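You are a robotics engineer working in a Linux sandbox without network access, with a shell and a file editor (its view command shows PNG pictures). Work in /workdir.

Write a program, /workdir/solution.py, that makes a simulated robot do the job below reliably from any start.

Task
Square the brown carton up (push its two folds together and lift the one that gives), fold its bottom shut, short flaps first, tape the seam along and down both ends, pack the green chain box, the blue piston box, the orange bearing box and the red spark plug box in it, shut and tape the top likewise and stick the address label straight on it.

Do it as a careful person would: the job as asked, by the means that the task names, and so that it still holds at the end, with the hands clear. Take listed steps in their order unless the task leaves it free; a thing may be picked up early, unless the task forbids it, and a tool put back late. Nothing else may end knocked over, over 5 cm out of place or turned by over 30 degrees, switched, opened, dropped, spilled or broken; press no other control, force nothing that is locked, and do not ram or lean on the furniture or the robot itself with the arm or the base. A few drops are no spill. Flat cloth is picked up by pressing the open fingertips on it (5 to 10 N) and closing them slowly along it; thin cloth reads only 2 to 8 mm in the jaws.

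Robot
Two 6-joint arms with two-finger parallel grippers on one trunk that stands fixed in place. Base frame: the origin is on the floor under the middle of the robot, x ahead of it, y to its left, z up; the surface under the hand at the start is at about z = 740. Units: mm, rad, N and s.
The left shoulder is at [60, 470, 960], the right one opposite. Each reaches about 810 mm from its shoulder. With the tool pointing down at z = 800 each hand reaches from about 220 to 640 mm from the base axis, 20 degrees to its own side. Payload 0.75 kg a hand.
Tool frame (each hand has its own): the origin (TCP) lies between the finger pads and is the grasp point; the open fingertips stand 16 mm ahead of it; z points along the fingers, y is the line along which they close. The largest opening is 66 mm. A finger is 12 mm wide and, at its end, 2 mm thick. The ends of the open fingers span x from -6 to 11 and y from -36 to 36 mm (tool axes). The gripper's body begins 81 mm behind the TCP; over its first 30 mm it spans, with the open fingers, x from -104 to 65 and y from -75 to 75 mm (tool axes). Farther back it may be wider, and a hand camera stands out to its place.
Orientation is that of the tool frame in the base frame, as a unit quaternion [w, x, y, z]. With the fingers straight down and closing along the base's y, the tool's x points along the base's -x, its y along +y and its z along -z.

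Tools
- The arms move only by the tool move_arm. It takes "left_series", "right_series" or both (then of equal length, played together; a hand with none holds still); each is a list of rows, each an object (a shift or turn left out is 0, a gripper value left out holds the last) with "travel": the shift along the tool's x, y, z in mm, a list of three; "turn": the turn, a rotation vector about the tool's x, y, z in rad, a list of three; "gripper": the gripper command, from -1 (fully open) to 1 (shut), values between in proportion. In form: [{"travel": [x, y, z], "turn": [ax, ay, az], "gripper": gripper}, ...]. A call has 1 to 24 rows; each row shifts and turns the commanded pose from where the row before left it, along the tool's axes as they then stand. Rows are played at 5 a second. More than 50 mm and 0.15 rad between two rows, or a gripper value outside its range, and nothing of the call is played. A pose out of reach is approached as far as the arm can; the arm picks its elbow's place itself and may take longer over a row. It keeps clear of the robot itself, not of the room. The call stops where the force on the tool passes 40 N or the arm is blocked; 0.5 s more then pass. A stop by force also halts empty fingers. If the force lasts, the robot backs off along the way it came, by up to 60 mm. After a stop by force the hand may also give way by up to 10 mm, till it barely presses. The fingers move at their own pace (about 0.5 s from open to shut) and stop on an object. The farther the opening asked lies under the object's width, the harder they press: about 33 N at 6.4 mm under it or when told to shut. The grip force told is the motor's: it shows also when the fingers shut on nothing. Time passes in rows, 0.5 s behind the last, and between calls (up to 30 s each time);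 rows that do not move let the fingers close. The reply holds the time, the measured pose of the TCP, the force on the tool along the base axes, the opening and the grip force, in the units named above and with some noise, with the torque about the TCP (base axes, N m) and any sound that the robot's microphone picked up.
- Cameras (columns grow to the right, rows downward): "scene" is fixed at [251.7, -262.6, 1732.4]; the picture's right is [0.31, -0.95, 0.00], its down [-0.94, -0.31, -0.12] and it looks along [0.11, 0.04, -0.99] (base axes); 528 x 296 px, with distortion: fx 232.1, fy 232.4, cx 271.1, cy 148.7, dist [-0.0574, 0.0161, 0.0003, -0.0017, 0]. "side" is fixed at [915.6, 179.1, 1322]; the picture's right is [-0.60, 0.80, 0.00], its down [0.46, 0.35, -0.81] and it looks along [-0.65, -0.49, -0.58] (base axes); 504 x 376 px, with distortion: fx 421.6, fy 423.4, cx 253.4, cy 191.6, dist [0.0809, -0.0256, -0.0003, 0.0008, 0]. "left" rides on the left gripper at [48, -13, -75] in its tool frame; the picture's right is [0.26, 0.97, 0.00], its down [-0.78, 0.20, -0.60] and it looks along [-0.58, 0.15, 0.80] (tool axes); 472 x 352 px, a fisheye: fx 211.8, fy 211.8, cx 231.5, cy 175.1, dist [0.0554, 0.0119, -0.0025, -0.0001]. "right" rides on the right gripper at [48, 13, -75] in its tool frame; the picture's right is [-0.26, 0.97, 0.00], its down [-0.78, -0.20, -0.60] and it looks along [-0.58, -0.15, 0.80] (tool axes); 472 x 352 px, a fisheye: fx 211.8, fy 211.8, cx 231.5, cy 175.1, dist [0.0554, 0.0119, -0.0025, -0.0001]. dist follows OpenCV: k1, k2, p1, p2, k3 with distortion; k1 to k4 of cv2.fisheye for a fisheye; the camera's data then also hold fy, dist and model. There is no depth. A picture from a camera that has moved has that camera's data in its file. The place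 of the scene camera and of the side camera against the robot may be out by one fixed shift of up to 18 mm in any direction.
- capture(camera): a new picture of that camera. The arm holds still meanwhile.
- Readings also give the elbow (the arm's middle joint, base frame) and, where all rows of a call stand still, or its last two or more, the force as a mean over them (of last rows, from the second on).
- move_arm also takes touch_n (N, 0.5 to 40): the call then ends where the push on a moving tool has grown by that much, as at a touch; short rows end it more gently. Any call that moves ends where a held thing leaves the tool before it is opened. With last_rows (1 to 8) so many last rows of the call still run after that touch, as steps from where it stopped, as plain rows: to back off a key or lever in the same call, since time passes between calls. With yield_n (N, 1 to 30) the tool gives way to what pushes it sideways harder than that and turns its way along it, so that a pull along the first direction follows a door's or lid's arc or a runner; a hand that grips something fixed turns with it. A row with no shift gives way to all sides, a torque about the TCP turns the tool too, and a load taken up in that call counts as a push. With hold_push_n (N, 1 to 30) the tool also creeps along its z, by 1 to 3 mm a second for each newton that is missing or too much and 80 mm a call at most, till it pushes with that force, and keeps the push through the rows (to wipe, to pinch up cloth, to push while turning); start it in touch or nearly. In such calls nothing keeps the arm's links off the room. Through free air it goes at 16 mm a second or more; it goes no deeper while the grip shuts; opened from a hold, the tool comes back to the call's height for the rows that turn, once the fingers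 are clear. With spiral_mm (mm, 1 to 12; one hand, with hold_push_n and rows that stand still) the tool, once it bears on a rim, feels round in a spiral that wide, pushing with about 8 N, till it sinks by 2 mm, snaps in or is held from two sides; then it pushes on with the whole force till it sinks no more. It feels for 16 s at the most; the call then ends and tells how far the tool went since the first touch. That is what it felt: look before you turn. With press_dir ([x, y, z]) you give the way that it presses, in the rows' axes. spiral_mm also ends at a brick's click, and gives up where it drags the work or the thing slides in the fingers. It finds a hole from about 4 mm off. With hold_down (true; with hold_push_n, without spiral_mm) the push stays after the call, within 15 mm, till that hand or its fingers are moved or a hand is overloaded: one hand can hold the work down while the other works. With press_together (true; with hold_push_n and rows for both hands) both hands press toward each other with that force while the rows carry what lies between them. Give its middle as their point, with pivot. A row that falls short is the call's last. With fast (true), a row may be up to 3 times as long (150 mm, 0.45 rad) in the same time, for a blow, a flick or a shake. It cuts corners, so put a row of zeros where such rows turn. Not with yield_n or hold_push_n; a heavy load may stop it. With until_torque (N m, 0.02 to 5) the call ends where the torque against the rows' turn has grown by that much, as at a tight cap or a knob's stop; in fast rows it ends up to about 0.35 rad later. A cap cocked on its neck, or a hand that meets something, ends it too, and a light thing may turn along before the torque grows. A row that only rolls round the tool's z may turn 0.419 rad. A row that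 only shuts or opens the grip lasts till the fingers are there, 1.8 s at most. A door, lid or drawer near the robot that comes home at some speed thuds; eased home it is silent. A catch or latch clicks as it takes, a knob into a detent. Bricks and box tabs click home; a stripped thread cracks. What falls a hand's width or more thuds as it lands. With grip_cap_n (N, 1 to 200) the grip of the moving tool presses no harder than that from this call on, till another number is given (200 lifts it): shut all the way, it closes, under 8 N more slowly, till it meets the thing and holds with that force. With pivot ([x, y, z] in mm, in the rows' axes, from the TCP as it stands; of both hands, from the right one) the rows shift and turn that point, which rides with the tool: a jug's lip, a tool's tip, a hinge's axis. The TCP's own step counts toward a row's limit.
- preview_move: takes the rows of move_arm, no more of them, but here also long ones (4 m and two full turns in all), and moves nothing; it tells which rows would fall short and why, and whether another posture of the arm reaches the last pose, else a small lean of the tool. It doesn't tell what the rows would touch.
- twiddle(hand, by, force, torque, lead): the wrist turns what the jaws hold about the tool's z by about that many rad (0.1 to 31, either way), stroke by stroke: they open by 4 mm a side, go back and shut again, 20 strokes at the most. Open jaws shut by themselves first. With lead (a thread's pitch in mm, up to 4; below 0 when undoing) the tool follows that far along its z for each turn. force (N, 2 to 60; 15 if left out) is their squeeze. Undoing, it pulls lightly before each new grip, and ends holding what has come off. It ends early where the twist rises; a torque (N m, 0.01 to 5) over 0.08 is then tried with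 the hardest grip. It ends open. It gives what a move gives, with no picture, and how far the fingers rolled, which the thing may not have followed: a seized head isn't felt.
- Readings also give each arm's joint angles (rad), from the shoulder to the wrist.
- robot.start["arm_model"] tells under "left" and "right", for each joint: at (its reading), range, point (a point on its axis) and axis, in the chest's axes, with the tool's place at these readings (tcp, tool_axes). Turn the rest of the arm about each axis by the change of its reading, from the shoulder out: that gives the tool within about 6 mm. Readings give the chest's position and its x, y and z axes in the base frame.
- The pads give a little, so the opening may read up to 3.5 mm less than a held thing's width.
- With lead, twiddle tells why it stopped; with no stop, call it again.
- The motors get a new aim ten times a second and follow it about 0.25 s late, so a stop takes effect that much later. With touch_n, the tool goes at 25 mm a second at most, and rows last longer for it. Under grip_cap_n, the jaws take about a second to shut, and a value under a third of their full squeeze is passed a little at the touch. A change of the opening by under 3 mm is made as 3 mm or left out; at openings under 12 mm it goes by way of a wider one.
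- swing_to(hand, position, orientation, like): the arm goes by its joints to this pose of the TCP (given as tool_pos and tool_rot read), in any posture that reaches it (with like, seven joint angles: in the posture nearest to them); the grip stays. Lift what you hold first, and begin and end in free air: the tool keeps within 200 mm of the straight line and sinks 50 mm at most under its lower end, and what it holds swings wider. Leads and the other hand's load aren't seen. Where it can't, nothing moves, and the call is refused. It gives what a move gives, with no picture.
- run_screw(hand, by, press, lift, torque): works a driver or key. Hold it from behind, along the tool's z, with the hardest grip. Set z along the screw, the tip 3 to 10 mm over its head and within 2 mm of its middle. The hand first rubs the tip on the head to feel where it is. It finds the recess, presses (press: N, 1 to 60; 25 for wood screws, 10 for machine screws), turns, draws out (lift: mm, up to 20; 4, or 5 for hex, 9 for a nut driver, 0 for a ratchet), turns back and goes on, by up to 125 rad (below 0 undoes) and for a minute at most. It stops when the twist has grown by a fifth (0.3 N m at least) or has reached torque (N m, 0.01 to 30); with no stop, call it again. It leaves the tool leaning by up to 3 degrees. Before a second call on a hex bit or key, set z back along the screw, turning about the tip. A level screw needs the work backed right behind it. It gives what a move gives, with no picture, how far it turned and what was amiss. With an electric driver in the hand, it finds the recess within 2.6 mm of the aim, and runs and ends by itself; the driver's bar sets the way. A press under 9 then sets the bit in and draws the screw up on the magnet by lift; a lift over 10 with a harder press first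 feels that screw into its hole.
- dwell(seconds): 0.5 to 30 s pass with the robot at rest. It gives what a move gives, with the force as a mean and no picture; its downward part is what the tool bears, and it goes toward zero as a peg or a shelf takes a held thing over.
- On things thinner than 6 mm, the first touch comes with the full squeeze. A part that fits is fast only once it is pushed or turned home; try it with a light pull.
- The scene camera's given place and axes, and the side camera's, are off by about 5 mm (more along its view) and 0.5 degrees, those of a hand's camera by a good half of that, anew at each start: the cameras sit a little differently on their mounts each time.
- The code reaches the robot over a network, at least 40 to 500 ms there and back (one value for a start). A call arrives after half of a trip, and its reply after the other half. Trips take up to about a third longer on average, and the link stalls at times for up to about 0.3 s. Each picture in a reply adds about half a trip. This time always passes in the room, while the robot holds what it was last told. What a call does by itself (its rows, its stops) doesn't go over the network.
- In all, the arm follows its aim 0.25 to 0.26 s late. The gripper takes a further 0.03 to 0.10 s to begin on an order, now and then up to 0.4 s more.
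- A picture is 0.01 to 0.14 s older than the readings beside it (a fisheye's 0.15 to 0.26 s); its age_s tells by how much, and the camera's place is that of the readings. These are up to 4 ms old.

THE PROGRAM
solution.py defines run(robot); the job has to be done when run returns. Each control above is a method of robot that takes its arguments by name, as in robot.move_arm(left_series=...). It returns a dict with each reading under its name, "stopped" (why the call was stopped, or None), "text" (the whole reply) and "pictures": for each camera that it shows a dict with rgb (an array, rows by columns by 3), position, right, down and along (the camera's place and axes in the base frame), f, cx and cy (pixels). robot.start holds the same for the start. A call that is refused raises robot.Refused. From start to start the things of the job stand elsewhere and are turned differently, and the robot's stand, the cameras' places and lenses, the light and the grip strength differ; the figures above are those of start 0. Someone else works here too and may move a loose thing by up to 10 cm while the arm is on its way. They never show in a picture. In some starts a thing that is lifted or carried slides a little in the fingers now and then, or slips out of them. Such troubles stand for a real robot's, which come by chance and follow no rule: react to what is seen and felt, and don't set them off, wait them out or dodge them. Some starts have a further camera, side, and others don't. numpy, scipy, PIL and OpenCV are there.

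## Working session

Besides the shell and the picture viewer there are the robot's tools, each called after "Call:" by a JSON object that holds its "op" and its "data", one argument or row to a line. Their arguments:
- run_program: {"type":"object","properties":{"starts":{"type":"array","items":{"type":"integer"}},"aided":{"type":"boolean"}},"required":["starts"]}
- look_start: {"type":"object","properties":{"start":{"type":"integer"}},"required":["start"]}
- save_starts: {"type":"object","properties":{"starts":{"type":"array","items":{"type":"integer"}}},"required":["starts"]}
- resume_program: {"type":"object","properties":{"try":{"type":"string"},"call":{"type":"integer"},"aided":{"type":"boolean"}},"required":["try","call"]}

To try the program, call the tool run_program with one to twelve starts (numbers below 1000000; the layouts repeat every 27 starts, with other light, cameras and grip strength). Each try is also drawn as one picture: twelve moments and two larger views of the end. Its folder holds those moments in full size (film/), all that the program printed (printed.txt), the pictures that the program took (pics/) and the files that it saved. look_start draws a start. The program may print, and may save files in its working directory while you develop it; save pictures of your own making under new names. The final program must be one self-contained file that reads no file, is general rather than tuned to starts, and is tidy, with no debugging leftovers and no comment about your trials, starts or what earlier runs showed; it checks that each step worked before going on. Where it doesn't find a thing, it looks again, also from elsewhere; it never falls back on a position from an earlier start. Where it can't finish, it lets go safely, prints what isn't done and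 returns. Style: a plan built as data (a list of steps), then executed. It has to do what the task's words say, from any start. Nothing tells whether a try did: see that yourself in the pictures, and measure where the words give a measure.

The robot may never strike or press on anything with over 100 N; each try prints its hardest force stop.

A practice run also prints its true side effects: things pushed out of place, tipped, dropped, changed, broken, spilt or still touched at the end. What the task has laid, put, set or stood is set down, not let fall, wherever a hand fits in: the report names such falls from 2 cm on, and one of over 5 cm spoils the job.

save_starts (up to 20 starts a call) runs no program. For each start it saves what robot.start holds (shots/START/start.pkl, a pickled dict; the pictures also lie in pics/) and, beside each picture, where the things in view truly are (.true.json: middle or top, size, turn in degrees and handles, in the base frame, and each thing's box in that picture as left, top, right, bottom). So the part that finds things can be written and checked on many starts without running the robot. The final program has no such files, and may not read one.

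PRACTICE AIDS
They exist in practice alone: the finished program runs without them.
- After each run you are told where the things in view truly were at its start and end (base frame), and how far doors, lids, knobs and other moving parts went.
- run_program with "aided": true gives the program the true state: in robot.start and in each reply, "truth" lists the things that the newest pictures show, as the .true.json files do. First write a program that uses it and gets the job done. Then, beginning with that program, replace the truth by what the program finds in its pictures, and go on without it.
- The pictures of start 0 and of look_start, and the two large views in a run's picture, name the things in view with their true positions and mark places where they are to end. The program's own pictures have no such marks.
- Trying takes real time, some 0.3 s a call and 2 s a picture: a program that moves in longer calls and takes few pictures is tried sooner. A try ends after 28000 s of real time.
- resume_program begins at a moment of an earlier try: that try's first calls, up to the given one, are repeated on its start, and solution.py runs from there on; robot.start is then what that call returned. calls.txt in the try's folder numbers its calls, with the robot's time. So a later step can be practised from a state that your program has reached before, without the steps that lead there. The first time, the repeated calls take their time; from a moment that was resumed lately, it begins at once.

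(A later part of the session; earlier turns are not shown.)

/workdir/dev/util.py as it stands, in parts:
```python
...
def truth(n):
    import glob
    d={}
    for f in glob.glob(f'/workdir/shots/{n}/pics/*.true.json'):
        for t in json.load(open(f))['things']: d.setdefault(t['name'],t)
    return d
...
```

```bash
cd /workdir; cat dev/harness.py dev/survey_test.py dev/off.py dev/t2.py dev/util.py dev/lay.py; cat dev/l dev/s
```

```text
# ================= development harness =================
import pickle, time, traceback, os
class Spy:
    def __init__(s, robot):
        s.robot=robot; s.start=robot.start; s.Refused=robot.Refused; s.n=0; s.pics=[]; s.truth={}; s.fresh={}; s.clock=robot.start.get('clock',0)
        s.f=open('log.txt','w'); s.t0=time.time(); s.rig=None; s.rec=[]; s.see(robot.start); s.last=robot.start
    def see(s,r):
        t=r.get('truth')
        if t:
            t=t['things'] if isinstance(t,dict) else t
            s.fresh={x['name']:x for x in t}; s.truth.update(s.fresh)
    def log(s,*a): print(*[np.round(x,1) if isinstance(x,(np.ndarray,float)) else x for x in a],file=s.f,flush=True)
    def capture(s,camera):
        r=s.robot.capture(camera=camera); s.n+=1; s.see(r)
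        s.pics.append(dict(cam=camera,name='#%d'%s.n,pic=r['pictures'][camera],q={a.name:a.reading.copy() for a in s.rig.arms},w={a.name:a.width for a in s.rig.arms},truth=dict(s.fresh),n=s.n))
        return r
    def __getattr__(s,k):
        def call(**kw):
            r=getattr(s.robot,k)(**kw); s.n+=1; s.clock=r.get('clock',s.clock); s.last=r; return r
        return call
    def report(s,arms):
        r=s.last; extra=[l for l in r['text'].split('\n') if not any(k in l for k in ['_tool_','_wrist_force','_ft_torque','_grip_width','_finger_force','_joint angles','_elbow','chest ','clock','joints allow','_mean force','stops so far'])]
        o=['%s %s e%s%s w%.1f'%(a.name[0].upper(),apply(a.at,16*Z).round().astype(int),a.miss.round().astype(int),' p%s'%a.push.round().astype(int) if a.push.any() else '',a.width) for a in arms]
        s.rec+=[(a.name,a.order.copy(),a.reading.copy(),a.sense.copy(),a.push.copy(),a.aim-a.zero,s.n) for a in arms]
        s.log('#%d %.0fs'%(s.n,s.clock),*o,*[e[:160] for e in extra])
    def dump(s,**kw): pickle.dump(dict(pics=s.pics,rec=s.rec,**kw),open('dump.pkl','wb'))
_send=Rig.send
def _spied(self,tracks,grips):
    try: _send(self,tracks,grips)
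    finally: self.robot.report(list(tracks))
Rig.send=_spied
def overlook(x,y,z,toward,tilt):
    return pose((x,y,z),axes(leaning(heading(toward),-tilt),x=-heading(toward)))
SURVEY=[((380,300,1000,0,-20),(380,-420,1010,0,-20)),
        ((400,130,980,50,-15),(420,-300,980,-60,-15)),
        ((320,20,980,-55,0),(330,-450,960,20,15)),
        ((300,150,990,-20,-15),(300,-230,990,20,-15)),
        ((350,330,970,-70,10),(320,-60,970,55,0)),
        ((460,200,990,-130,-5),(460,-220,990,130,-5))]
def run(robot):
    spy=Spy(robot); rig=spy.rig=Rig(spy)
    try:
        for pair in SURVEY:
            Q={a:a.solve(overlook(*e)) for a,e in zip(rig.arms,pair)}
            n=2+int(max(np.abs(q-a.aim).max() for a,q in Q.items())/0.13)
            rig.play({a:[(a.aim+(q-a.aim)*k,NONE) for k in np.arange(1,n+1)/n] for a,q in Q.items()},settle=2)
            for a in rig.arms: rig.look(a)
            if pair is SURVEY[0] or pair is SURVEY[4]: rig.look('scene')
    except Exception: spy.log(traceback.format_exc())
    spy.dump(start=robot.start)
"""offline helpers: rebuild views from a dump"""
import glob,sys,time,util
exec(''.join(open(f).read() for f in sorted(glob.glob('/workdir/dev/src/*.py'))))
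np.set_printoptions(suppress=True,precision=1,linewidth=200)
def replay(run,sel=None):
    d=util.dump(run); A={h:Arm(h,d['start']) for h in ('left','right')}; V=[]; tr=util.truth(int(run.split('start')[1])%27)
    for p in d['pics']:
        if p['cam'] in A and (sel is None or len(V)<sel):
            tr.update(p['truth'])
            for h in A: A[h].reading=p['q'][h]
            V.append(View(p['pic'],A[p['cam']],A['left' if p['cam']=='right' else 'right']))
            V[-1].rgb=p['pic']['rgb']
    return list(A.values()),V,tr
def composite(V,z,step=1.5,x=(150,850),y=(-700,450)):
    g=level_grid(x,y,z,step); S=0;W=1e-6
    for v in V:
        px=v.project(g); w=v.shows(px)*(300/norm(g-v.pose[:3,3]))**6; S=S+sample(v.rgb.astype(np.float32),px)*w[...,None]; W=W+w
    return (S/W[...,None]).astype(np.uint8)[::-1,::-1].copy()
from off import *
for run in sorted(glob.glob('../runs/'+sys.argv[1]+'*')):
    t=time.time(); A,V,tr=replay(run,12); n=int(run.split('start')[1])
    for a in A: learn_camera(a,V)
    C=Calibration(A,V); C.refine((12,6,3,1.5))
    T=[tape_gun(),address_label(),flat_carton(),small_box('green chain box',90,50,22),small_box('blue piston box',54,54,42),small_box('orange bearing box',46,46,20),small_box('red spark plug box',85,24,24)]
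    for k in range(2):
        taken=[]
        for th in T:
            area=ANYWHERE if k==0 or th.pose is None else [np.array([-15,15])+c for c in th.place[:2]]
            if th.find(V,area,taken): taken+=th.solids()
        if k==0: C.refine((3,2,1.5,1),[th.solids()[0] for th in T[1:] if th.pose is not None])
    o=[]
    for th,k,per,dy in zip(T,['red tape gun','address label','brown carton']+[x.name for x in T[3:]],(360,360,360,180,90,90,180),(0,90,0,0,0,0,0)):
        o.append('%s %.2f'%(th.name[:3],th.score)+(' --' if th.pose is None or k not in tr else '[%.0f %.0f %.1f]'%(*(th.place-tr[k]['centre'])[:2],wrap(th.turn-tr[k]['yaw']-dy,per))))
    p=poster(); p.find(V,((520,800),(-350,100)))
    print(n,*o,'| post %.2f'%p.score,p.place[:2].round() if p.pose is not None else None,'edge',table_edge(V),'%.0fs'%(time.time()-t))
import pickle, json, numpy as np, cv2
from PIL import Image
def load(n): return pickle.load(open(f'/workdir/shots/{n}/start.pkl','rb'))
def truth(n):
    import glob
    d={}
    for f in glob.glob(f'/workdir/shots/{n}/pics/*.true.json'):
        for t in json.load(open(f))['things']: d.setdefault(t['name'],t)
    return d
def save(name,img,s=1):
    if s!=1: img=cv2.resize(img,None,fx=s,fy=s,interpolation=cv2.INTER_CUBIC)
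    Image.fromarray(img).save('/workdir/v/'+name+'.png')
def grid(imgs,cols):
    h=max(i.shape[0] for i in imgs); w=max(i.shape[1] for i in imgs)
    rows=(len(imgs)+cols-1)//cols
    G=np.zeros((rows*h,cols*w,3),np.uint8)
    for k,i in enumerate(imgs):
        G[k//cols*h:k//cols*h+i.shape[0],k%cols*w:k%cols*w+i.shape[1]]=i
    return G
import glob,sys
def last(): return sorted(glob.glob('/workdir/runs/*'))[-1]
def dump(run=None): return pickle.load(open((run or last())+'/dump.pkl','rb'))
def show(name='a',cols=3,s=1,sel=None,run=None,cam=None,crop=None,flip=False):
    P=dump(run)['pics']; idx=[i for i in (range(len(P)) if sel is None else sel) if cam is None or P[i]['cam'] in cam]
    ims=[]
    for i in idx:
        im=P[i]['pic']['rgb'].copy()
        if flip and P[i]['cam'] in ('left','right'): im=im[::-1,::-1].copy()
        if crop: im=im[crop[1]:crop[3],crop[0]:crop[2]].copy()
        if s!=1: im=cv2.resize(im,None,fx=s,fy=s,interpolation=cv2.INTER_CUBIC if s>1 else cv2.INTER_AREA)
        cv2.putText(im,'%d %s'%(i,P[i]['name']),(3,14),0,0.5,(255,255,0),1); ims.append(im)
    save(name,grid(ims,cols))
from util import *; from vis import *
ims=[]
for n in range(27):
    st=load(n); tr=truth(n); c=Cam(st['pictures']['scene']); res=3.2
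    im=c.ortho(100,800,-750,600,745,res).copy()
    P=lambda p:(int((600-p[1])/res),int((800-p[0])/res))
    def poly(T,x0,x1,y0,y1,col): cv2.polylines(im,[np.array([P(T@[x,y,0,1]) for x,y in((x0,y0),(x1,y0),(x1,y1),(x0,y1))])],True,col,1)
    T=lambda t:pose(t['centre'],rz(np.radians(t['yaw'])))
    for k,t in tr.items():
        if k.endswith(' box') or k=='label feeder': poly(T(t),-t['size'][0]/2,t['size'][0]/2,-t['size'][1]/2,t['size'][1]/2,(0,255,255))
        if k=='brown carton': poly(T(t),-100,240,-120,120,(255,255,0))
        if k=='red tape gun': poly(T(t),-153,153,-62,62,(255,0,255))
    cv2.circle(im,P((390,-115)),3,(0,255,0),-1)
    cv2.putText(im,str(n),(3,14),0,0.5,(255,255,0),1); ims.append(im)
save('a',grid(ims,4))
#!/bin/bash
d=${2:-$(ls -d /workdir/runs/* | tail -1)}; echo $d; tail -n ${1:-60} $d/log.txt | cut -c1-220; date +%T
#!/bin/bash
rm -f /workdir/v/a.png; /workdir/dev/l ${1:-40}; cd /workdir/dev; python3 -c "
from util import *
show(${2:-cam=['side']})" 2>&1 | tail -1
```

```bash
cd /workdir; ls runs | tr '\n' ' '; for r in 011 012 017 018 019; do echo "=== $r"; cat runs/${r}_*/solution.py; done | cut -c1-260
```

```text
003_start0 004_start0 005_start19 006_start19 006_start5 007_start19 008_start19 009_start19 010_start19 011_start19 012_start19 013_start19 014_start19 015_start19 016_start19 017_start19 018_start19 019_start19 020_start19 021_start19 022_start19 023_start19 024_start19 025_start19 026_start19 027_start19 028_start19 029_start19 030_start19 031_start19 032_start19 033_start19 034_start19 035_start19 036_start19 037_start19 038_start19 039_start19 040_start19 041_start19 042_start19 043_start19 044_start19 045_start19 046_start19 047_start19 048_start27 048_start29 048_start30 048_start31 048_start34 048_start37 048_start47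 048_start49 === 011
import sys; sys.path.insert(0,'/workdir/dev')
from bot import *
def go(b):
    u=-Y; o=np.array([405,-80,740.])
    # leading corner (tool x=-4) placed at a,h
    def corner(a,h,t,s):
        T=tip(o+u*a+Z*h,s*u*np.sin(t)-Z*np.cos(t),x=-s*u); return shift(T,4*T[:3,0])
    L=lambda a,h,t=D(18):corner(a,h,t,1)
    R=lambda a,h,t=D(20):corner(a,h,t,-1)
    b.move(left=L(-108,20),right=R(250,20))
    b.move(left=L(-108,4),right=R(250,9),step=4,hold=1)
    b.move(left=L(-100,4),right=R(240,9),step=4,hold=1); b.cap('left'); b.cap('right')
    for f in (14,20,26):
        b.move(push={'left':u*f/2,'right':-u*f/2}); b.move(push={'left':u*f,'right':-u*f},hold=2)
        b.move(right=R(240,21),step=3,hold=1); b.state()
        if b.truth['brown carton back wall']['now']<175: break
        b.move(right=R(240,9),step=3,hold=1)
    b.move(right=R(237,40),step=3,hold=1); b.state()
    b.move(push={'left':u*4,'right':-u*4},hold=2); b.state()
run=runner(go,start=19,resume=('007_start19',3))
=== 012
import sys; sys.path.insert(0,'/workdir/dev')
from bot import *
def go(b):
    u=-Y; o=np.array([405,-80,740.])
    def corner(a,h,t,s):
        T=tip(o+u*a+Z*h,s*u*np.sin(t)-Z*np.cos(t),x=-s*u); return shift(T,4*T[:3,0])
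    L=lambda a,h,t=D(18):corner(a,h,t,1)
    R=lambda a,h,t=D(20):corner(a,h,t,-1)
    arc=lambda th:R(100+140*np.cos(D(th)),140*np.sin(D(th))-4)
    b.move(right=[arc(22),arc(30),arc(40)],push={'left':u*12,'right':-u*12},step=8,hold=1); b.state()
    b.move(right=[arc(50),arc(60)],left=[L(-100,5,D(32)),L(-100,6,D(45))],push={'left':u*5,'right':-u*5},step=8,hold=1); b.state()
    b.move(right=[arc(75),arc(90)],step=8,hold=1); b.state()
    b.move(push={'left':u*0,'right':u*0},hold=1); b.state()
    b.move(right=R(170,130),step=8); b.state(); b.take(b.robot.dwell(seconds=5)); b.state('side')
    b.move(left=L(-104,35,D(65)),step=8,hold=1)
    for th in (95,105,115):
        b.move(right=[R(110,125),R(100+140*np.cos(D(th)),125,D(35))],step=10,hold=1); b.state()
        b.move(right=R(160,125),step=15); b.state()
    b.state('side')
run=runner(go,start=19,resume=('011_start19',18))
=== 017
import sys; sys.path.insert(0,'/workdir/dev')
from bot import *
u=-Y; v=X; o=np.array([404,-79,740.])
def P(p,e,s=1):
    return pose(p,frame(v*np.cos(D(e))-Z*np.sin(D(e)),x=s*u))
def paths(s):
    edge=o+u*110-v*120+Z*98; far=o+u*110+v*120
    low=lambda p,e:shift(P(p,e,s),-16*P(p,e)[:3,2]+33*(v*np.sin(D(e))+Z*np.cos(D(e))))
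    A=[low(edge-v*12+Z*50,42),low(edge-v*12-Z*14,42),low(edge+v*22-Z*14,42)]
    G=lambda a:far+rot(u,-D(a))@(edge+v*22-far)
    B=[P(G(20)-v*45,42,s)]
    C=[P(G(a)+Z*z-v*d,e,s) for a,e,z,d in ((35,45,10,80),(55,60,20,130),(75,77,20,180),(90,90,15,215),(90,90,0,215))]
    return A,B,C
def go(b):
    b.move(left=shift(b.goal('left'),Z*200-u*120),right=shift(b.goal('right'),Z*120+u*20))
    A,B,C=paths(1)
    b.swing('right',A[0],A+B+C); b.move(right=A[1:],step=15); b.move(right=B,step=15); b.state('side')
    b.grip('right',1); b.state('side')
    b.move(right=C[:2],step=20); b.state('side')
    b.move(right=C[2:-1],step=20); b.state('side')
    b.move(right=C[-1],step=8); b.state('side'); b.cap('right')
run=runner(go,start=19,resume=('012_start19',27))
if __name__=='__main__':
    for s in (1,-1): A,B,C=paths(s); print(best('right',A+B+C),[T[:3,3].round() for T in A+B+C])
=== 018
import sys; sys.path.insert(0,'/workdir/dev')
from bot import *
u=-Y; v=X; o=np.array([404,-79,740.])
def P(p,e,s=1):
    return pose(p,frame(v*np.cos(D(e))-Z*np.sin(D(e)),x=s*u))
def go(b):
    b.grip('right',1)
    b.move(right=P([360,-189,1000],42),step=20); b.state('side')
    b.move(right=P([400,-189,1010],90),step=20); b.state('side')
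    b.move(right=P([420,-189,970],90),step=10); b.state('side')
    b.move(right=P([420,-189,960],90),step=10); b.state('side')
    b.grip('right',-1); b.state('side')
    b.by('right',Z*80); b.state('side')
run=runner(go,start=19,resume=('017_start19',31))
=== 019
import sys; sys.path.insert(0,'/workdir/dev')
from bot import *
u=-Y; n=X; A=np.array([317,21,946.])
def P(p,s,t=35):
    return pose(p,frame(s*u*np.sin(D(t))-Z*np.cos(D(t)),x=s*u))
g=lambda w:1-2*w/66
L=lambda d=0*Z:P(A+u*45+d,1)
R=lambda th,d=0*Z:P(A+u*(155+140*np.cos(D(th)))+n*140*np.sin(D(th))+d,-1)
def go(b):
    b.swing('left',L(Z*90),[L(),L(Z*40)]); b.swing('right',R(44,Z*90),[R(44),R(141)])
    b.move(left=L(Z*60),right=R(44,Z*60),grip={'left':g(30),'right':g(30)},hold=2)
    b.move(left=L(),right=R(44),step=15,hold=1); b.state('side')
    b.move(grip={'left':1,'right':1},hold=2)
    b.move(left=L(Z*50),right=R(44,Z*50)); b.state('side')
    for ths in ((60,75,90),(105,120),(130,141),(125,110,90)):
        b.move(right=[R(t,Z*50) for t in ths],step=20,hold=1); b.state('side')
    b.move(left=L(),right=R(90),step=15,hold=1); b.state('side')
    b.move(grip={'right':g(30)},hold=2); b.by('right',Z*80); b.state('side')
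run=runner(go,start=19,resume=('018_start19',43))
```

```bash
cd /workdir; for r in 033 035 036; do echo "=== $r"; cat runs/${r}_*/solution.py; done | cut -c1-260; grep -n "def " dev/bot.py dev/lib.py | cut -c1-200
```

```text
=== 033
import sys; sys.path.insert(0,'/workdir/dev')
from bot import *
u=-Y; n=X; A=np.array([317,21,946.])
def P(p,s,t=35):
    return pose(p,frame(s*u*np.sin(D(t))-Z*np.cos(D(t)),x=s*u))
g=lambda w:1-2*w/66
L=lambda d=0*Z:P(A+u*45+d,1)
R=lambda th,d=0*Z:P(A+u*(155+140*np.cos(D(th)))+n*140*np.sin(D(th))+d,-1)
def go(b):
    b.move(right=[R(t,Z*50) for t in (146,151)],step=20,hold=1); b.state()
    b.move(right=[R(t,Z*50) for t in (140,125,110,90)],step=20,hold=1)
    b.move(left=L(Z*20),right=R(90,Z*20),step=10,hold=1); b.state()
    b.move(grip={'right':g(20),'left':g(20)},hold=2); b.move(left=shift(b.goal('left'),Z*50),right=shift(b.goal('right'),Z*50)); b.by('left',Y*150+Z*30); b.state()
    K=rim(b,-90); c=K[:3,3]; k0=np.degrees(rv(K[:3,:3])[2])
    T=K@pose([0,-72,55],frame(-Z,x=-X))
    way=[shift(T,Z*20)]+[shift(about(c,rz(D((-30-k0)*k)))@T,Z*20+k*(np.array([395,-110,908])-c)) for k in np.linspace(.2,1,5)]
    b.swing('right',shift(T,Z*70),[T]+way,grip={'right':0}); b.move(right=T,step=12,hold=1); b.grip('right',1)
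    b.move(right=way,step=15,hold=1)
    b.by('right',-Z*19,step=8,hold=1)
    b.move(grip={'right':0},hold=2); b.by('right',Z*70); b.state()
    K=rim(b); b.log(K[:3,3])
    def F(s,d,h,tl):
        return K@tip([s*(97-d),0,h],[-s*np.sin(D(tl)),0,-np.cos(D(tl))],x=[-s,0,0])
    def both(*ks): return dict(left=[F(1,d,h,tl) for d,h,tl,tr in ks],right=[F(-1,d,h,tr) for d,h,tl,tr in ks])
    ks=[(-35,100,25,-15),(-35,58,25,-8),(-5,58,25,0),(22,56,25,0),(34,42,20,0),(36,15,15,0),(30,0,15,0),(28,-22,15,0)]
    W=both(*ks); t=K[:3,0]
    for h in ('right','left'): b.swing(h,W[h][0],W[h][1:],grip={h:g(60)})
    b.move(**both(*ks[1:3]),step=15); b.state(); b.move(**both(*ks[3:5]),push={'left':-3*t-2*Z,'right':3*t-2*Z},step=8,hold=1); b.state()
    b.move(**both(ks[5]),push={h:-Z*6 for h in SIDE},step=8,hold=1); b.state()
    b.move(grip={'left':1,'right':1},hold=2)
    b.move(**both(*ks[6:]),push={h:-Z*10 for h in SIDE},step=8,hold=1); b.state(); b.state('side')
    b.move(**both(ks[6],(20,100,25,-5)),push={h:-Z*0 for h in SIDE},step=15,hold=1); b.state(); b.state('side')
run=runner(go,start=19,resume=('019_start19',57))
=== 035
import sys; sys.path.insert(0,'/workdir/dev')
from bot import *
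g=lambda w:1-2*w/66
def stroke(b,K,axis,ks,force=0,swing=False,opening=60):
    W={};P={}
    for h,s in (('left',1),('right',-1)):
        o=K[:3,0]*s if axis=='t' else -K[:3,1]*s; hinge=K[:3,3]+(o*100 if axis=='t' else o*72+Z*4); W[h]=[]
        for phi,r,off,tl,tr in ks:
            a=D(phi); e=-o*np.sin(a)+Z*np.cos(a); m=o*np.cos(a)+Z*np.sin(a); tl=D(tl if s>0 else tr)
            az=rz(D(100))[:,0] if (h,axis)==('left','w') else o
            W[h].append(tip(hinge+e*r+m*off,-az*np.sin(tl)-Z*np.cos(tl),x=-az))
        P[h]=-m*force
    if swing:
        for h in ('right','left'): b.swing(h,W[h][0],W[h][1:],grip={h:g(opening if axis=='t' else 0)})
    else: b.move(**W,push=P,step=10,hold=1,ramp=5)
def go(b):
    b.state(); K=rim(b); b.log(K[:3,3])
    ks=[(0,100,-40,42,20),(0,50,-36,40,20),(-20,52,-18,38,20),(-40,52,-8,32,20),(-60,52,-4,30,20),(-78,52,-2,30,20)]
    stroke(b,K,'w',ks,swing=True); stroke(b,K,'w',ks[1:2]); b.state(); stroke(b,K,'w',ks[2:4],-5); b.state(); stroke(b,K,'w',ks[4:],-7); b.state(); b.state('side')
    stroke(b,K,'w',[ks[4],ks[3],(-20,55,-22,38,20),(0,100,-20,42,20)]); b.state(); K=rim(b)
    b.move(left=shift(b.goal('left'),Y*100+Z*20))
    ks=[(0,100,35,25,-15),(0,58,35,25,-8),(0,58,10,25,0),(25,56,8,25,0),(50,54,6,22,0),(75,52,4,20,0),(100,50,2,15,0),(120,48,2,15,0),(140,48,2,15,0)]
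    stroke(b,K,'t',ks,swing=True); stroke(b,K,'t',ks[1:3]); stroke(b,K,'t',ks[3:5],4); b.state(); stroke(b,K,'t',ks[5:7],6); b.state(); stroke(b,K,'t',ks[7:],6); b.state(); b.state('side')
    stroke(b,K,'t',[ks[7],ks[6],ks[5],(20,110,0,25,-5)]); b.state(); b.state('side')
run=runner(go,start=19,resume=('033_start19',74))
=== 036
import sys; sys.path.insert(0,'/workdir/dev')
from bot import *
def go(b):
    b.state(); K=rim(b); b.log(K[:3,3])
    ks=[(-45,110,5,42,30),(-62,85,5,40,30),(-62,70,0,40,30),(-30,56,10,40,30),(0,56,8,40,30),(25,56,8,40,30),(50,56,6,40,30),(70,56,4,40,30),(90,54,3,40,30)]
    b.move(left=shift(b.goal('left'),Y*100+Z*30),right=shift(b.goal('right'),-Y*60-X*40+Z*30))
    stroke(b,K,'w',ks,swing=True); stroke(b,K,'w',ks[1:3]); b.state(); stroke(b,K,'w',ks[3:5],3); b.state(); stroke(b,K,'w',ks[5:7],6); b.state(); stroke(b,K,'w',ks[7:],9); b.state(); b.state('side')
run=runner(go,start=19,resume=('035_start19',102))
dev/bot.py:6:def sag(hand,q):
dev/bot.py:11:def tip(p,z,x=None,y=None):
dev/bot.py:13:def margin(h,path,q,off=0):
dev/bot.py:24:def best(h,path,off=0):
dev/bot.py:28:    def __init__(s,robot,start=None,resume=None):
dev/bot.py:40:    def take(s,r):
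dev/bot.py:43:    def keep(s):
dev/bot.py:46:    def dump(s): pickle.dump(dict(hist=s.hist,pics=s.pics,states=s.states,rec=s.rec),open('dump.pkl','wb'))
dev/bot.py:47:    def at(s,h): return fk(h,s.q[h]+s.offs[h])
dev/bot.py:48:    def goal(s,h): return fk(h,s.aim[h])
dev/bot.py:49:    def solve(s,h,T,near):
dev/bot.py:53:    def order(s,h,q,sign,push):
dev/bot.py:58:    def report(s,what,hands):
dev/bot.py:65:    def swing(s,h,T,ahead=(),**kw):
dev/bot.py:70:    def move(s,left=None,right=None,grip=None,push=None,step=30.,turn=0.11,hold=0,name='move',ramp=3,**kw):
dev/bot.py:107:    def by(s,h,d,**kw): return s.move(**{h:shift(s.goal(h),d)},**kw)
dev/bot.py:108:    def state(s,cam='scene',name=''):
dev/bot.py:115:def runner(go,**kw):
dev/bot.py:116:    def run(robot):
dev/bot.py:123:def gunpose(t):
dev/bot.py:127:def gunat(p,travel,psi):
dev/bot.py:130:def about(c,R): return pose(c,R)@pose(-np.asarray(c,float))
dev/bot.py:131:def rim(b,near=150,z=908):
dev/bot.py:138:def stroke(b,K,axis,ks,force=0,swing=False,opening=60):
dev/bot.py:150:def roller(b,K):
dev/lib.py:5:def unit(v):
dev/lib.py:7:def rot(axis,a): return Rot.from_rotvec(unit(axis)*a).as_matrix()
dev/lib.py:8:def rv(R): return Rot.from_matrix(R).as_rotvec()
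dev/lib.py:9:def quat(R):
dev/lib.py:11:def unquat(q): return Rot.from_quat([q[1],q[2],q[3],q[0]]).as_matrix()
dev/lib.py:12:def pose(p,R=np.eye(3)):
dev/lib.py:14:def inv(T): return pose(-T[:3,:3].T@T[:3,3],T[:3,:3].T)
dev/lib.py:15:def frame(z,x=None,y=None):
dev/lib.py:20:def shift(T,d):
dev/lib.py:22:def between(A,B,t): return pose(A[:3,3]*(1-t)+B[:3,3]*t, A[:3,:3]@Rot.from_rotvec(rv(A[:3,:3].T@B[:3,:3])*t).as_matrix())
dev/lib.py:23:def rx(a): c,s=np.cos(a),np.sin(a); return np.array([[1,0,0],[0,c,-s],[0,s,c]])
dev/lib.py:24:def ry(a): c,s=np.cos(a),np.sin(a); return np.array([[c,0,s],[0,1,0],[-s,0,c]])
dev/lib.py:25:def rz(a): c,s=np.cos(a),np.sin(a); return np.array([[c,-s,0],[s,c,0],[0,0,1]])
dev/lib.py:28:def chain(hand,q):
dev/lib.py:36:def fk(hand,q): return chain(hand,q)[0]
dev/lib.py:37:def jac(hand,q):
dev/lib.py:40:def ik(hand,T):
dev/lib.py:54:def camT(hand):
dev/lib.py:58:def lookpose(hand,campos,target,up):
dev/lib.py:62:    def __init__(s,p,T=None):
dev/lib.py:66:    def proj(s,P,T=None):
dev/lib.py:75:    def rays(s,uv):
dev/lib.py:89:    def at(s,uv,z):
dev/lib.py:91:    def ortho(s,x0,x1,y0,y1,z,res=1.):
dev/lib.py:97:    def __init__(s,robot):
dev/lib.py:101:    def log(s,*a):
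dev/lib.py:103:    def take(s,r):
dev/lib.py:114:    def note(s,what,hands):
dev/lib.py:120:    def swing(s,h,T,like=None):
dev/lib.py:124:    def move(s,left=None,right=None,grip=None,step=40.,turn=0.14,hold=0,**kw):
dev/lib.py:154:    def goto(s,n=2,**kw):
dev/lib.py:158:    def grip(s,h,g,**kw): return s.move(grip={h:g},hold=1,**kw)
dev/lib.py:159:    def cap(s,c,name=''):
dev/lib.py:163:    def state(s):
dev/lib.py:168:    def dump(s): pickle.dump(dict(hist=s.hist,pics=s.pics),open('dump.pkl','wb'))
```

```bash
cd /workdir; sed -n 123,154p dev/bot.py; for r in 037 039 041 047 046; do echo "=== $r"; cat runs/${r}_*/solution.py | tail -n +3; done | cut -c1-260; echo; cat dev/exp_flip.py | cut -c1-260
```

```text
def gunpose(t):
    c=np.array(t['centre']); h=np.array(t['handles'][0]); yaw=D(t['yaw']); tilt=D(t['tilt'])
    return c,h
ROLLER=np.array([141.5,-50.5,0])
def gunat(p,travel,psi):
    up=Z*np.cos(D(psi))+travel*np.sin(D(psi)); a=-up; c=np.cross(Z,travel); R=np.column_stack([a,np.cross(c,a),c])
    return pose(p-R@ROLLER,R)
def about(c,R): return pose(c,R)@pose(-np.asarray(c,float))
def rim(b,near=150,z=908):
    t=b.truth['brown carton']; yaw=t['yaw']; c=np.array(t['centre']); ins=np.array(b.truth['brown carton inside']['top'])
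    if os.getcwd()=='/tmp/dry' and abs(np.cos(D(yaw-near)))<.9: return pose([400,-110,z],rz(D(near)))
    u=rz(D(yaw))[:,0]; a=b.truth['brown carton left wall']['now']; p=ins+u*70*np.cos(D(a))
    if np.cos(D(yaw-near))<0: yaw+=180
    return pose([p[0],p[1],z],rz(D(yaw)))
g=lambda w:1-2*w/66
def stroke(b,K,axis,ks,force=0,swing=False,opening=60):
    W={};P={}
    for h,s in (('left',1),('right',-1)):
        o=K[:3,0]*s if axis=='t' else -K[:3,1]*s; hinge=K[:3,3]+(o*100 if axis=='t' else o*72+Z*4); W[h]=[]
        for phi,r,off,tl,tr in ks:
            a=D(phi); e=-o*np.sin(a)+Z*np.cos(a); m=o*np.cos(a)+Z*np.sin(a); tl=D(tl if s>0 else tr)
            az=rz(D(100))[:,0] if (h,axis)==('left','w') else o
            W[h].append(tip(hinge+e*r+m*off,-az*np.sin(tl)-Z*np.cos(tl),x=-az))
        P[h]=-m*force
    if swing:
        for h in ('right','left'): b.swing(h,W[h][0],W[h][1:],grip={h:g(opening if axis=='t' else 0)})
    else: b.move(**W,push=P,step=10,hold=1,ramp=5)
def roller(b,K):
    """true roller (t,w,z) and twist of the gun in the grip"""
    b.cap('scene'); G=b.at('right')@inv(b.mem['H']); c=(inv(G)@np.r_[b.truth['red tape gun']['centre'],1])[:3]; p=b.mem['H'][:3,3]*[1,1,0]
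    d=np.arctan2(*(c-p)[1::-1])-np.arctan2(*(-p)[1::-1]); r=inv(K)@G@np.r_[c+rz(d)@ROLLER,1]
    b.log('      roller',r[:3].round(),'twist %.1f'%np.degrees(d),'c',c.round())
=== 037
G=pose([439,-456,769],rz(D(10)))
hold=pose([-52,-18,0],frame(-Z,x=X))
def go(b):
    K=rim(b); t=K[:3,0]; w=K[:3,1]
    b.move(left=shift(b.goal('left'),Z*70-w*50),right=shift(b.goal('right'),Z*70+w*50),push={h:0*Z for h in SIDE},step=15,hold=1); b.state(); K=rim(b); t=K[:3,0]
    T=G@hold
    b.swing('right',shift(T,Z*150),[T],grip={'right':-1})
    Hd=lambda h:K@tip([70,0,h],[-np.sin(D(42)),0,-np.cos(D(42))],x=[-1,0,0])
    b.swing('left',Hd(90),[Hd(0)],grip={'left':g(50)}); b.move(left=Hd(50),step=15); b.move(left=Hd(8),step=8,push={'left':-Z*18},ramp=5,hold=1); b.state(); b.state('side')
    b.move(right=T,step=15,hold=1); b.grip('right',1)
    b.by('right',Z*280,step=15,hold=3); b.cap('right'); b.cap('side'); b.cap('scene'); t=b.truth['red tape gun']; b.log(t)
    H=inv(pose(t['centre'],rz(D(t['yaw']))@ry(D(t['tilt']))))@b.at('right'); b.log(H.round(2))
    if t['tilt']<5: H=pose([-60.5,-19.7,0],ry(D(-54))@frame(-Z,x=X))
    b.mem['H']=H
    b.mem['loadright']=(3.5,(inv(H)@[20,-5,0,1])[:3],(inv(H)@np.r_[ROLLER,1])[:3])
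    K=rim(b); t=K[:3,0]
    T=lambda s,h,psi:gunat(K[:3,3]+t*s+Z*h,t,psi)@H
    b.swing('right',T(-150,10,10),[T(-114,-45,0),T(40,18,10)]); b.state('side')
    b.move(right=[T(-135,-45,0),T(-116,-45,0)],step=12); b.move(push={'right':t*5},hold=3); b.state('side'); b.cap('left')
    b.move(right=[T(-114,-6,0)],step=8,hold=1); b.state('side')
    for a in (30,60,90): b.move(right=T(-102-12*np.cos(D(a)),6+12*np.sin(D(a)),a/9),push={'right':6*(t*np.cos(D(a))-Z*np.sin(D(a)))},hold=1,ramp=1)
    b.move(right=T(-40,18,10),step=8,hold=1); b.state('side'); b.state()
    b.move(right=T(30,18,10),step=8,hold=1); b.state('side'); b.state(); b.cap('left'); b.log(list(b.fresh))
run=runner(go,start=19,resume=('036_start19',117))
=== 039
G=pose([439,-456,769],rz(D(10)))
def go(b):
    b.state(); K=rim(b); t=K[:3,0]; w=K[:3,1]; H=b.mem['H']
    T=lambda s,h,psi:gunat(K[:3,3]+t*s+Z*h-w*8,t,psi)@H
    b.move(right=[T(-135,-55,-12),T(-116,-55,-12)],step=12); b.move(push={'right':t*8},hold=3); b.state()
    for h in (-40,-25,-10): b.move(right=T(-114,h,-12),step=8,hold=1)
    b.move(right=T(-114,6,-12),step=8,hold=1); b.state()
    b.move(right=T(-112,24,-12),push={'right':t*5},step=8,hold=1)
    b.move(right=T(-95,20,-10),push={'right':t*3-Z*6},step=8,hold=1); b.state()
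    b.move(right=T(-40,18,0),step=8,hold=1)
    b.move(right=T(30,18,0),step=8,hold=1); b.state()
    b.move(left=shift(b.goal('left'),Z*25+t*15),push={'left':Z*0},step=10,hold=1)
    az=rz(D(85))[:,0]
    L=lambda d,h:tip(K[:3,3]-t*30-w*(50+d)+Z*h,-az*np.sin(D(50))-Z*np.cos(D(50)),x=-az)
    b.move(left=shift(b.goal('left'),-w*120+t*20),grip={'left':1})
    b.swing('left',L(50,50),[L(0,6)]); b.move(left=[L(0,30),L(0,6)],step=12); b.move(push={'left':-Z*15},hold=3); b.state()
    b.move(right=T(85,18,10),step=8,hold=1); b.state()
    b.move(right=T(108,18,25),push={'right':t*3-Z*5},step=8,hold=1); b.state()
    b.move(right=T(122,10,45),push={'right':t*3-Z*4},step=8,hold=1); b.state()
    b.move(right=T(120,-10,58),push={'right':-Z*3},step=8,hold=1); b.state()
    b.move(right=T(114,-15,60),push={'right':-t*7-Z*3},step=8,hold=1); b.state()
    for h in (-35,-55): b.move(right=T(114,h,60),step=8,hold=1); b.state()
    for p in (45,35,25,15): b.move(right=T(102+max(12,25.4*np.cos(D(p))-12.5*np.sin(D(p))),-55,p),push={'right':-t*5-Z*2},hold=2); b.state()
    b.move(right=T(150,-55,20),push={'right':Z*0},step=10,hold=1); b.state()
    b.move(right=T(160,50,20),step=15,hold=1); b.state()
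    b.move(left=L(30,60),push={'left':Z*0},step=15); b.by('left',Y*150+Z*40)
    B=lambda tilt,h:shift(G,Z*h)@about([140,0,-29],ry(D(tilt)))
    b.move(right=T(0,90,10))
    b.swing('right',B(35,120)@H,[B(35,0)@H]); b.state(); b.move(right=B(35,0)@H,step=15); b.state()
    b.mem['loadright']=(0,Z*0,Z*0)
    grasp=pose(H[:3,3],frame(-Z,x=X))
    b.move(right=[B(35*(1-k),0)@between(H,grasp,k) for k in (.25,.5,.75,1)],step=12,hold=1); b.state()
    b.grip('right',-1); b.by('right',Z*150); b.state()
    c=K[:3,3]
    for p,tg in ((c-t*230+Z*90+w*40,c-t*100-Z*30),(c+t*200+Z*130+w*20,c+t*100-Z*30)):
        b.by('right',Z*max(0,1060-b.goal('right')[2,3])+X)
        o=[(best('right',[P],b.offs['right'])[0],i,P) for i,P in enumerate(lookpose('right',p,tg,rz(D(a))[:,0]) for a in range(0,360,30))]
        P=max(o)[2]; b.swing('right',P,hold=2); b.cap('right')
run=runner(go,start=19,resume=('037_start19',135))
=== 041
G=pose([439,-456,769],rz(D(10)))
def go(b):
    b.state(); K=rim(b); t=K[:3,0]; w=K[:3,1]; H=b.mem['H']; c=K[:3,3]
    T=lambda s,h,psi:gunat(K[:3,3]+t*s+Z*h-w*8,t,psi)@H
    def st(s,h,p,ft,fz,**k): b.move(right=T(s,h,p),push={'right':t*ft+Z*fz},step=8,hold=1); roller(b,K)
    st(70,18,25,0,-5); st(90,18,50,0,-5); st(106,18,70,0,-5); st(118,14,78,0,-3); st(114,0,78,-4,-2); st(114,-5,78,-9,0); st(114,-25,78,-9,0); st(114,-45,78,-9,0)
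    st(114,-45,55,-4,0); st(116,-45,35,-4,0); st(125,-55,25,0,0); st(150,-55,25,0,0)
    b.move(right=T(160,50,20),step=15,hold=1)
    b.move(left=shift(b.goal('left'),Z*50-w*30),push={'left':Z*0},step=15); b.by('left',Y*150+Z*40)
    B=lambda tilt,h:shift(G,Z*h)@about([140,0,-29],ry(D(tilt)))
    b.move(right=T(0,90,10))
    b.swing('right',B(35,120)@H,[B(35,0)@H]); b.move(right=B(35,0)@H,step=15)
    b.mem['loadright']=(0,Z*0,Z*0)
    grasp=pose(H[:3,3],frame(-Z,x=X))
    b.move(right=[shift(B(35*(1-k),0)@between(H,grasp,k),Z*3*k) for k in (.25,.5,.75,1)],step=12,hold=1)
    b.grip('right',-1); b.by('right',Z*200)
    p=c+t*230+Z*90-w*60
    P=max((best('left',[P],b.offs['left'])[0],i,P) for i,P in enumerate(lookpose('left',p,c+t*100-Z*30,rz(D(a))[:,0]) for a in range(0,360,30)))[2]
    b.swing('left',P,hold=2); b.cap('left'); b.by('left',Y*100+Z*50)
    b.state(); A=shift(rim(b),-Z*53); S=pose([400,-80,925],rz(D(180))); E=pose([391,-125,799],rz(D(155)))
    az=rz(D(90))[:,0]
    L=lambda C,d=0:tip((C@[0,-74-d,0,1])[:3],-az*np.sin(D(52))-Z*np.cos(D(52)),x=az)
    def R(C,th,al,d=0):
        Q=ry(D(-th)); al=D(al); return C@tip([0,74+d,0],Q@(-Y*np.cos(al)-Z*np.sin(al)),y=Q@X)
    ks=[(shift(A,Z*30),0,62)]+[(between(shift(A,Z*60),S,k),0,62-17*k) for k in (0,.25,.5,.75,1)]+[(S,th,45*np.cos(D(th))) for th in range(15,181,15)]+[(between(S,shift(E,Z*50),k),180,-45-5*k) for k in (.25,.5,.75,1)]+[(E,180,-50)]
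    b.swing('right',R(shift(A,Z*60),0,62,40),[R(A,0,62)]+[R(*k) for k in ks],grip={'right':g(60)}); b.swing('left',L(shift(A,Z*50),40),[L(A)]+[L(k[0]) for k in ks],grip={'left':1})
    b.move(left=[L(A,25),L(A)],right=[R(A,0,62,25),R(A,0,62)],step=12); w=A[:3,1]; b.move(push={'left':w*10,'right':-w*10},hold=4); b.state()
    for part in (ks[:2],ks[2:6],ks[6:12],ks[12:18],ks[18:22],ks[22:]):
        w=part[-1][0][:3,1]
        b.move(left=[L(k[0]) for k in part],right=[R(*k) for k in part],push={'left':w*10,'right':-w*10},ramp=12,step=12,hold=1); b.state('side'); b.state()
    b.move(push={'left':w*0,'right':w*0},hold=3); b.move(left=L(shift(E,Z*10),30),right=R(shift(E,Z*10),180,-50,30),step=12); b.state(); b.log(b.fresh)
run=runner(go,start=19,resume=('039_start19',157))
=== 047
def go(b):
    b.state(); K=rim(b); t=K[:3,0]; w=K[:3,1]; H=b.mem['H']; c=K[:3,3]
    T=lambda s,h,psi:gunat(K[:3,3]+t*s+Z*h-w*8,t,psi)@H
    def st(s,h,p,ft,fz,**k): b.move(right=T(s,h,p),push={'right':t*ft+Z*fz},step=8,hold=1); roller(b,K); b.cap('right')
    st(70,18,25,0,-5); st(90,18,50,0,-5); st(104,18,70,0,-5); st(120,24,76,0,-3); st(122,24,76,0,0); st(114,20,76,-6,0); st(114,12,76,-9,0); st(114,0,76,-9,0); st(114,-14,76,-9,0); st(114,-28,76,-9,0)
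    b.cap('side')
    st(114,-28,55,-4,0); st(116,-35,35,-4,0); st(130,-40,25,0,0); st(170,-30,25,0,0)
    b.move(right=T(180,60,20),step=15,hold=1)
    b.move(left=shift(b.goal('left'),Z*50-w*30),push={'left':Z*0},step=15); b.by('left',Y*150+Z*40)
    b.move(right=shift(T(0,120,10),w*150))
    p=c+t*230+Z*90-w*60
    P=max((best('left',[P],b.offs['left'])[0],i,P) for i,P in enumerate(lookpose('left',p,c+t*100-Z*30,rz(D(a))[:,0]) for a in range(0,360,30)))[2]
    b.swing('left',P,hold=2); b.cap('left')
run=runner(go,start=19,resume=('039_start19',157))
=== 046
def look(b,h,p,tg,name=''):
    P=max((best(h,[P],b.offs[h])[0],i,P) for i,P in enumerate(lookpose(h,np.array(p,float),tg,rz(D(a))[:,0]) for a in range(0,360,30)))[2]
    b.swing(h,P,hold=2,grip={h:-1}); b.cap(h,name)
def go(b):
    b.state(); K=rim(b); t=K[:3,0]; w=K[:3,1]; c=K[:3,3]+Z*6
    lab=lambda:(b.cap('side'),b.cap('scene'),b.log('     ',b.truth['address label']))
    e=np.array([493,220,815.])
    P=lambda p,a,tl,s:pose(p,frame(a*np.cos(D(tl))-Z*np.sin(D(tl)),y=Z*s))
    o=[(best('left',[P(e-X*50+Z*60,X,30,s),P(e,X,30,s),P(e+Z*150,X,30,s),P(c+t*50+Z*60,-t,20,s),P(c+t*50,-t,20,s)],b.offs['left'])[0],s) for s in (1,-1)]; b.log(o); s=max(o)[1]
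    b.swing('left',P(e-X*60+Z*100,X,30,s),[P(e,X,30,s)],grip={'left':g(24)}); b.move(left=P(e-X*45+Z*6,X,30,s),step=15,hold=1); b.cap('left')
    b.move(left=P(e+X*5+Z*3,X,30,s),step=10,hold=1); b.cap('left'); lab(); b.grip('left',1); b.cap('left'); lab()
    b.by('left',-X*30+Z*15,step=6,hold=1); lab(); b.by('left',-X*60+Z*60,step=10,hold=1); lab(); b.cap('left')
    b.by('left',Z*100); b.move(left=P(c+t*50+Z*80,-t,20,s),step=20,hold=2); lab()
    look(b,'right',c+w*200-t*20+Z*90,c+Z*20)
    for h in (50,30,15,6):
        b.move(left=P(c+t*50+Z*h,-t,20,s),step=8,hold=1); lab(); b.cap('right')
    F=lambda s,h:tip(c+t*s+Z*h,-w*np.sin(D(20))-Z*np.cos(D(20)),y=t)
    F=lambda s,h:tip(c+t*s+Z*h,t*np.sin(D(20))-Z*np.cos(D(20)),x=t)
    b.swing('right',F(-35,50),[F(-35,0)],grip={'right':g(45)}); b.move(right=F(-35,0),step=10); b.move(push={'right':-Z*8},hold=3); lab()
    b.move(grip={'left':g(12)},hold=2); b.cap('left'); b.move(left=P(c+t*90+Z*12,-t,20,s),step=6,hold=1); b.cap('left'); lab()
    b.by('left',t*30+Y*100+Z*80); b.cap('right')
    b.move(right=F(50,0),step=8,hold=1); b.move(right=F(50,50),push={'right':Z*0},step=10); lab()
    look(b,'right',c+w*130+Z*130,c); b.log(b.fresh['address label'])
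run=runner(go,start=19,resume=('041_start19',196))

import sys; sys.path.insert(0,'/workdir/dev')
from bot import *
def go(b):
    b.state(); A0=shift(rim(b),-Z*62); A=pose([400,-110,846],rz(D(170))); S=pose([400,-100,925],rz(D(175))); E=pose([391,-125,808],rz(D(160))); F=10
    az=rz(D(90))[:,0]
    L=lambda C,d=0:tip((C@[0,-74-d,0,1])[:3],-az*np.sin(D(55))-Z*np.cos(D(55)),x=az)
    def R(C,th,al,d=0):
        Q=ry(D(-th)); al=D(al); return C@tip([0,74+d,0],Q@(-Y*np.cos(al)-Z*np.sin(al)),y=Q@X)
    def do(part,F):
        w=part[-1][0][:3,1]
        b.move(left=[L(k[0]) for k in part],right=[R(*k) for k in part],push={'left':w*F,'right':-w*F},ramp=4,step=10,hold=1); b.state()
    do([(between(A0,A,k),0,62) for k in (.25,.5,.75,1)],6)
    do([(A,0,45),(A,0,30)],3); do([(A,0,30)],F)
    ks=[(shift(A,Z*30),0,30),(shift(A,Z*60),0,30),(S,0,30)]+[(S,th,30*np.cos(D(th))) for th in range(15,181,15)]+[(between(S,shift(E,Z*50),k),180,-30-5*k) for k in (.5,1)]+[(E,180,-35)]
    for part in [ks[i:i+1] for i in (0,1,2)]+[ks[i:i+2] for i in range(3,17,2)]+[ks[17:]]:
        do(part,F)
        if abs(b.truth['brown carton']['centre'][2]-part[-1][0][2,3])>40: return
    b.state('side')
    b.move(push={'left':Z*0,'right':Z*0},hold=3); b.state(); b.log(b.fresh)
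run=runner(go,start=19,resume=('041_start19',202))
```

View /workdir/start0/pics/000_side.png

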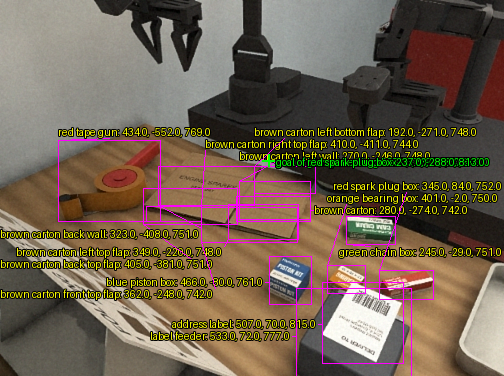

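```bash
cd /workdir/dev; python3 - <<'E'
from util import *
for n in range(27):
    t=truth(n); f=lambda k:'%4d %4d %4d'%(*t[k]['centre'][:2],t[k]['yaw']) if k in t else '   -    -    -'
    print('%2d'%n,'C',f('brown carton'),'|gun',f('red tape gun'),'|G',f('green chain box'),'|B',f('blue piston box'),'|O',f('orange bearing box'),'|R',f('red spark plug box'),'|F',f('label feeder'))
print(list(truth(0)))
E
python3 lay.py
```

```text
 0 C  280 -274  -72 |gun  434 -552   16 |G  245  -29  -61 |B  466  -80   96 |O  401   -2  -92 |R  345   84  143 |F  533   72  -85
 1 C  442 -186  -87 |gun  399 -571    5 |G  339  -14 -162 |B  274  125   50 |O  533  -33   68 |R  384  149   16 |F    -    -    -
 2 C  409  -61  -75 |gun    -    -    - |G  248  106 -104 |B  352  106  114 |O  366  209  121 |R  285  255  -58 |F    -    -    -
 3 C  539 -138  -88 |gun    -    -    - |G  390   91   84 |B  445  259   11 |O  556   40  -14 |R  515  151   22 |F    -    -    -
 4 C  347 -107    1 |gun    -    -    - |G  344  140  165 |B  469   92   14 |O  475  178  -49 |R  280  237  172 |F    -    -    -
 5 C  363 -151  -62 |gun    -    -    - |G  531  -23  -50 |B  347   45  -44 |O  417  179  -52 |R  260  146  -18 |F  541  165 -102
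 6 C    -    -    - |gun    -    -    - |G  287    0   91 |B  419   93   97 |O  573   -6 -157 |R  480   19 -170 |F    -    -    -
 7 C  353   -1  -95 |gun    -    -    - |G  433  190  147 |B  555  126  178 |O  551  -33  180 |R  296  289   -4 |F  597  253  -86
 8 C  455  -80  -90 |gun    -    -    - |G  367  149   87 |B  483  237    4 |O  543  110  151 |R  355  273   38 |F  626  220  -90
 9 C  315  -96  -75 |gun    -    -    - |G  273  279 -160 |B  323  126  -42 |O  402  276   36 |R  497   21   75 |F  531  239 -106
10 C  476 -172  -59 |gun    -    -    - |G  421   34   19 |B  419  136   33 |O  416  222 -107 |R  576   35   40 |F    -    -    -
11 C    -    -    - |gun    -    -    - |G  350   39   82 |B  454  126  172 |O  538   65 -113 |R  370  215   50 |F  637  228  -88
12 C    -    -    - |gun  466 -514    3 |G  323   81  140 |B  467   42  113 |O  603   45   59 |R  365  210  167 |F    -    -    -
13 C  347 -207  -85 |gun    -    -    - |G  271   79 -117 |B  479  -33  -19 |O  372   72   60 |R  246  -31  -23 |F  575  102  -65
14 C  349  -76  -77 |gun    -    -    - |G  253  126 -119 |B  385  136 -104 |O  500   59 -179 |R  354  226  163 |F  588  211  -81
15 C  373 -144  -78 |gun    -    -    - |G  323   51  172 |B  452   30  -86 |O  259  130 -138 |R  334  199  105 |F    -    -    -
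16 C  318 -179  -86 |gun    -    -    - |G  281  119  -61 |B  428   38   37 |O  525  -60   25 |R  384  124  167 |F  544  182  -89
17 C  349  -74  -92 |gun    -    -    - |G  335  183  -88 |B  240  221  134 |O  467   89   59 |R  412  222   71 |F  568  217  -84
18 C  371 -188  -87 |gun    -    -    - |G  332   32 -159 |B  459   20  -36 |O  537 -125  163 |R  389  140  -74 |F  535  150  -83
19 C  405  -80  -90 |gun    -    -    - |G  299   87  -84 |B  319  219  156 |O  482  279  -90 |R  361  304  171 |F  576  220  -90
20 C  525 -177  -94 |gun    -    -    - |G  430  156    2 |B  492   70  114 |O  518  161  171 |R  372   45  121 |F  678   98  -63
21 C    -    -    - |gun  489 -506   10 |G  401   41   91 |B  482  100 -101 |O  505  195   14 |R  324  232  -60 |F    -    -    -
22 C  532 -206  -93 |gun  485 -519   -9 |G  348   48  160 |B  324 -121  -46 |O  466  146    2 |R  289  149   94 |F    -    -    -
23 C  482 -108  -80 |gun    -    -    - |G  316   71  -82 |B  523   81   95 |O  447  225 -146 |R  367  221 -100 |F  626  170  -90
24 C  352 -146  -78 |gun    -    -    - |G  399   67  143 |B  547  -77  -26 |O  309  189 -138 |R  251   56  164 |F  555  187  -90
25 C  448 -173  -91 |gun  375 -517   10 |G  268   -5  -74 |B  414   -1  178 |O  369  115   -4 |R  241   91  169 |F    -    -    -
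26 C  409  -66  -95 |gun    -    -    - |G  253  127  101 |B  457   97  -11 |O  370  108 -134 |R  354  262   -1 |F  560  241 -119
['brown carton', 'green chain box', 'brown carton inside', 'blue piston box', 'orange bearing box', 'red spark plug box', 'address label', 'brown carton left top flap', 'brown carton left wall', 'brown carton back top flap', 'brown carton right top flap', 'brown carton back wall', 'label feeder', 'brown carton front top flap', 'red tape gun', 'brown carton left bottom flap']
```

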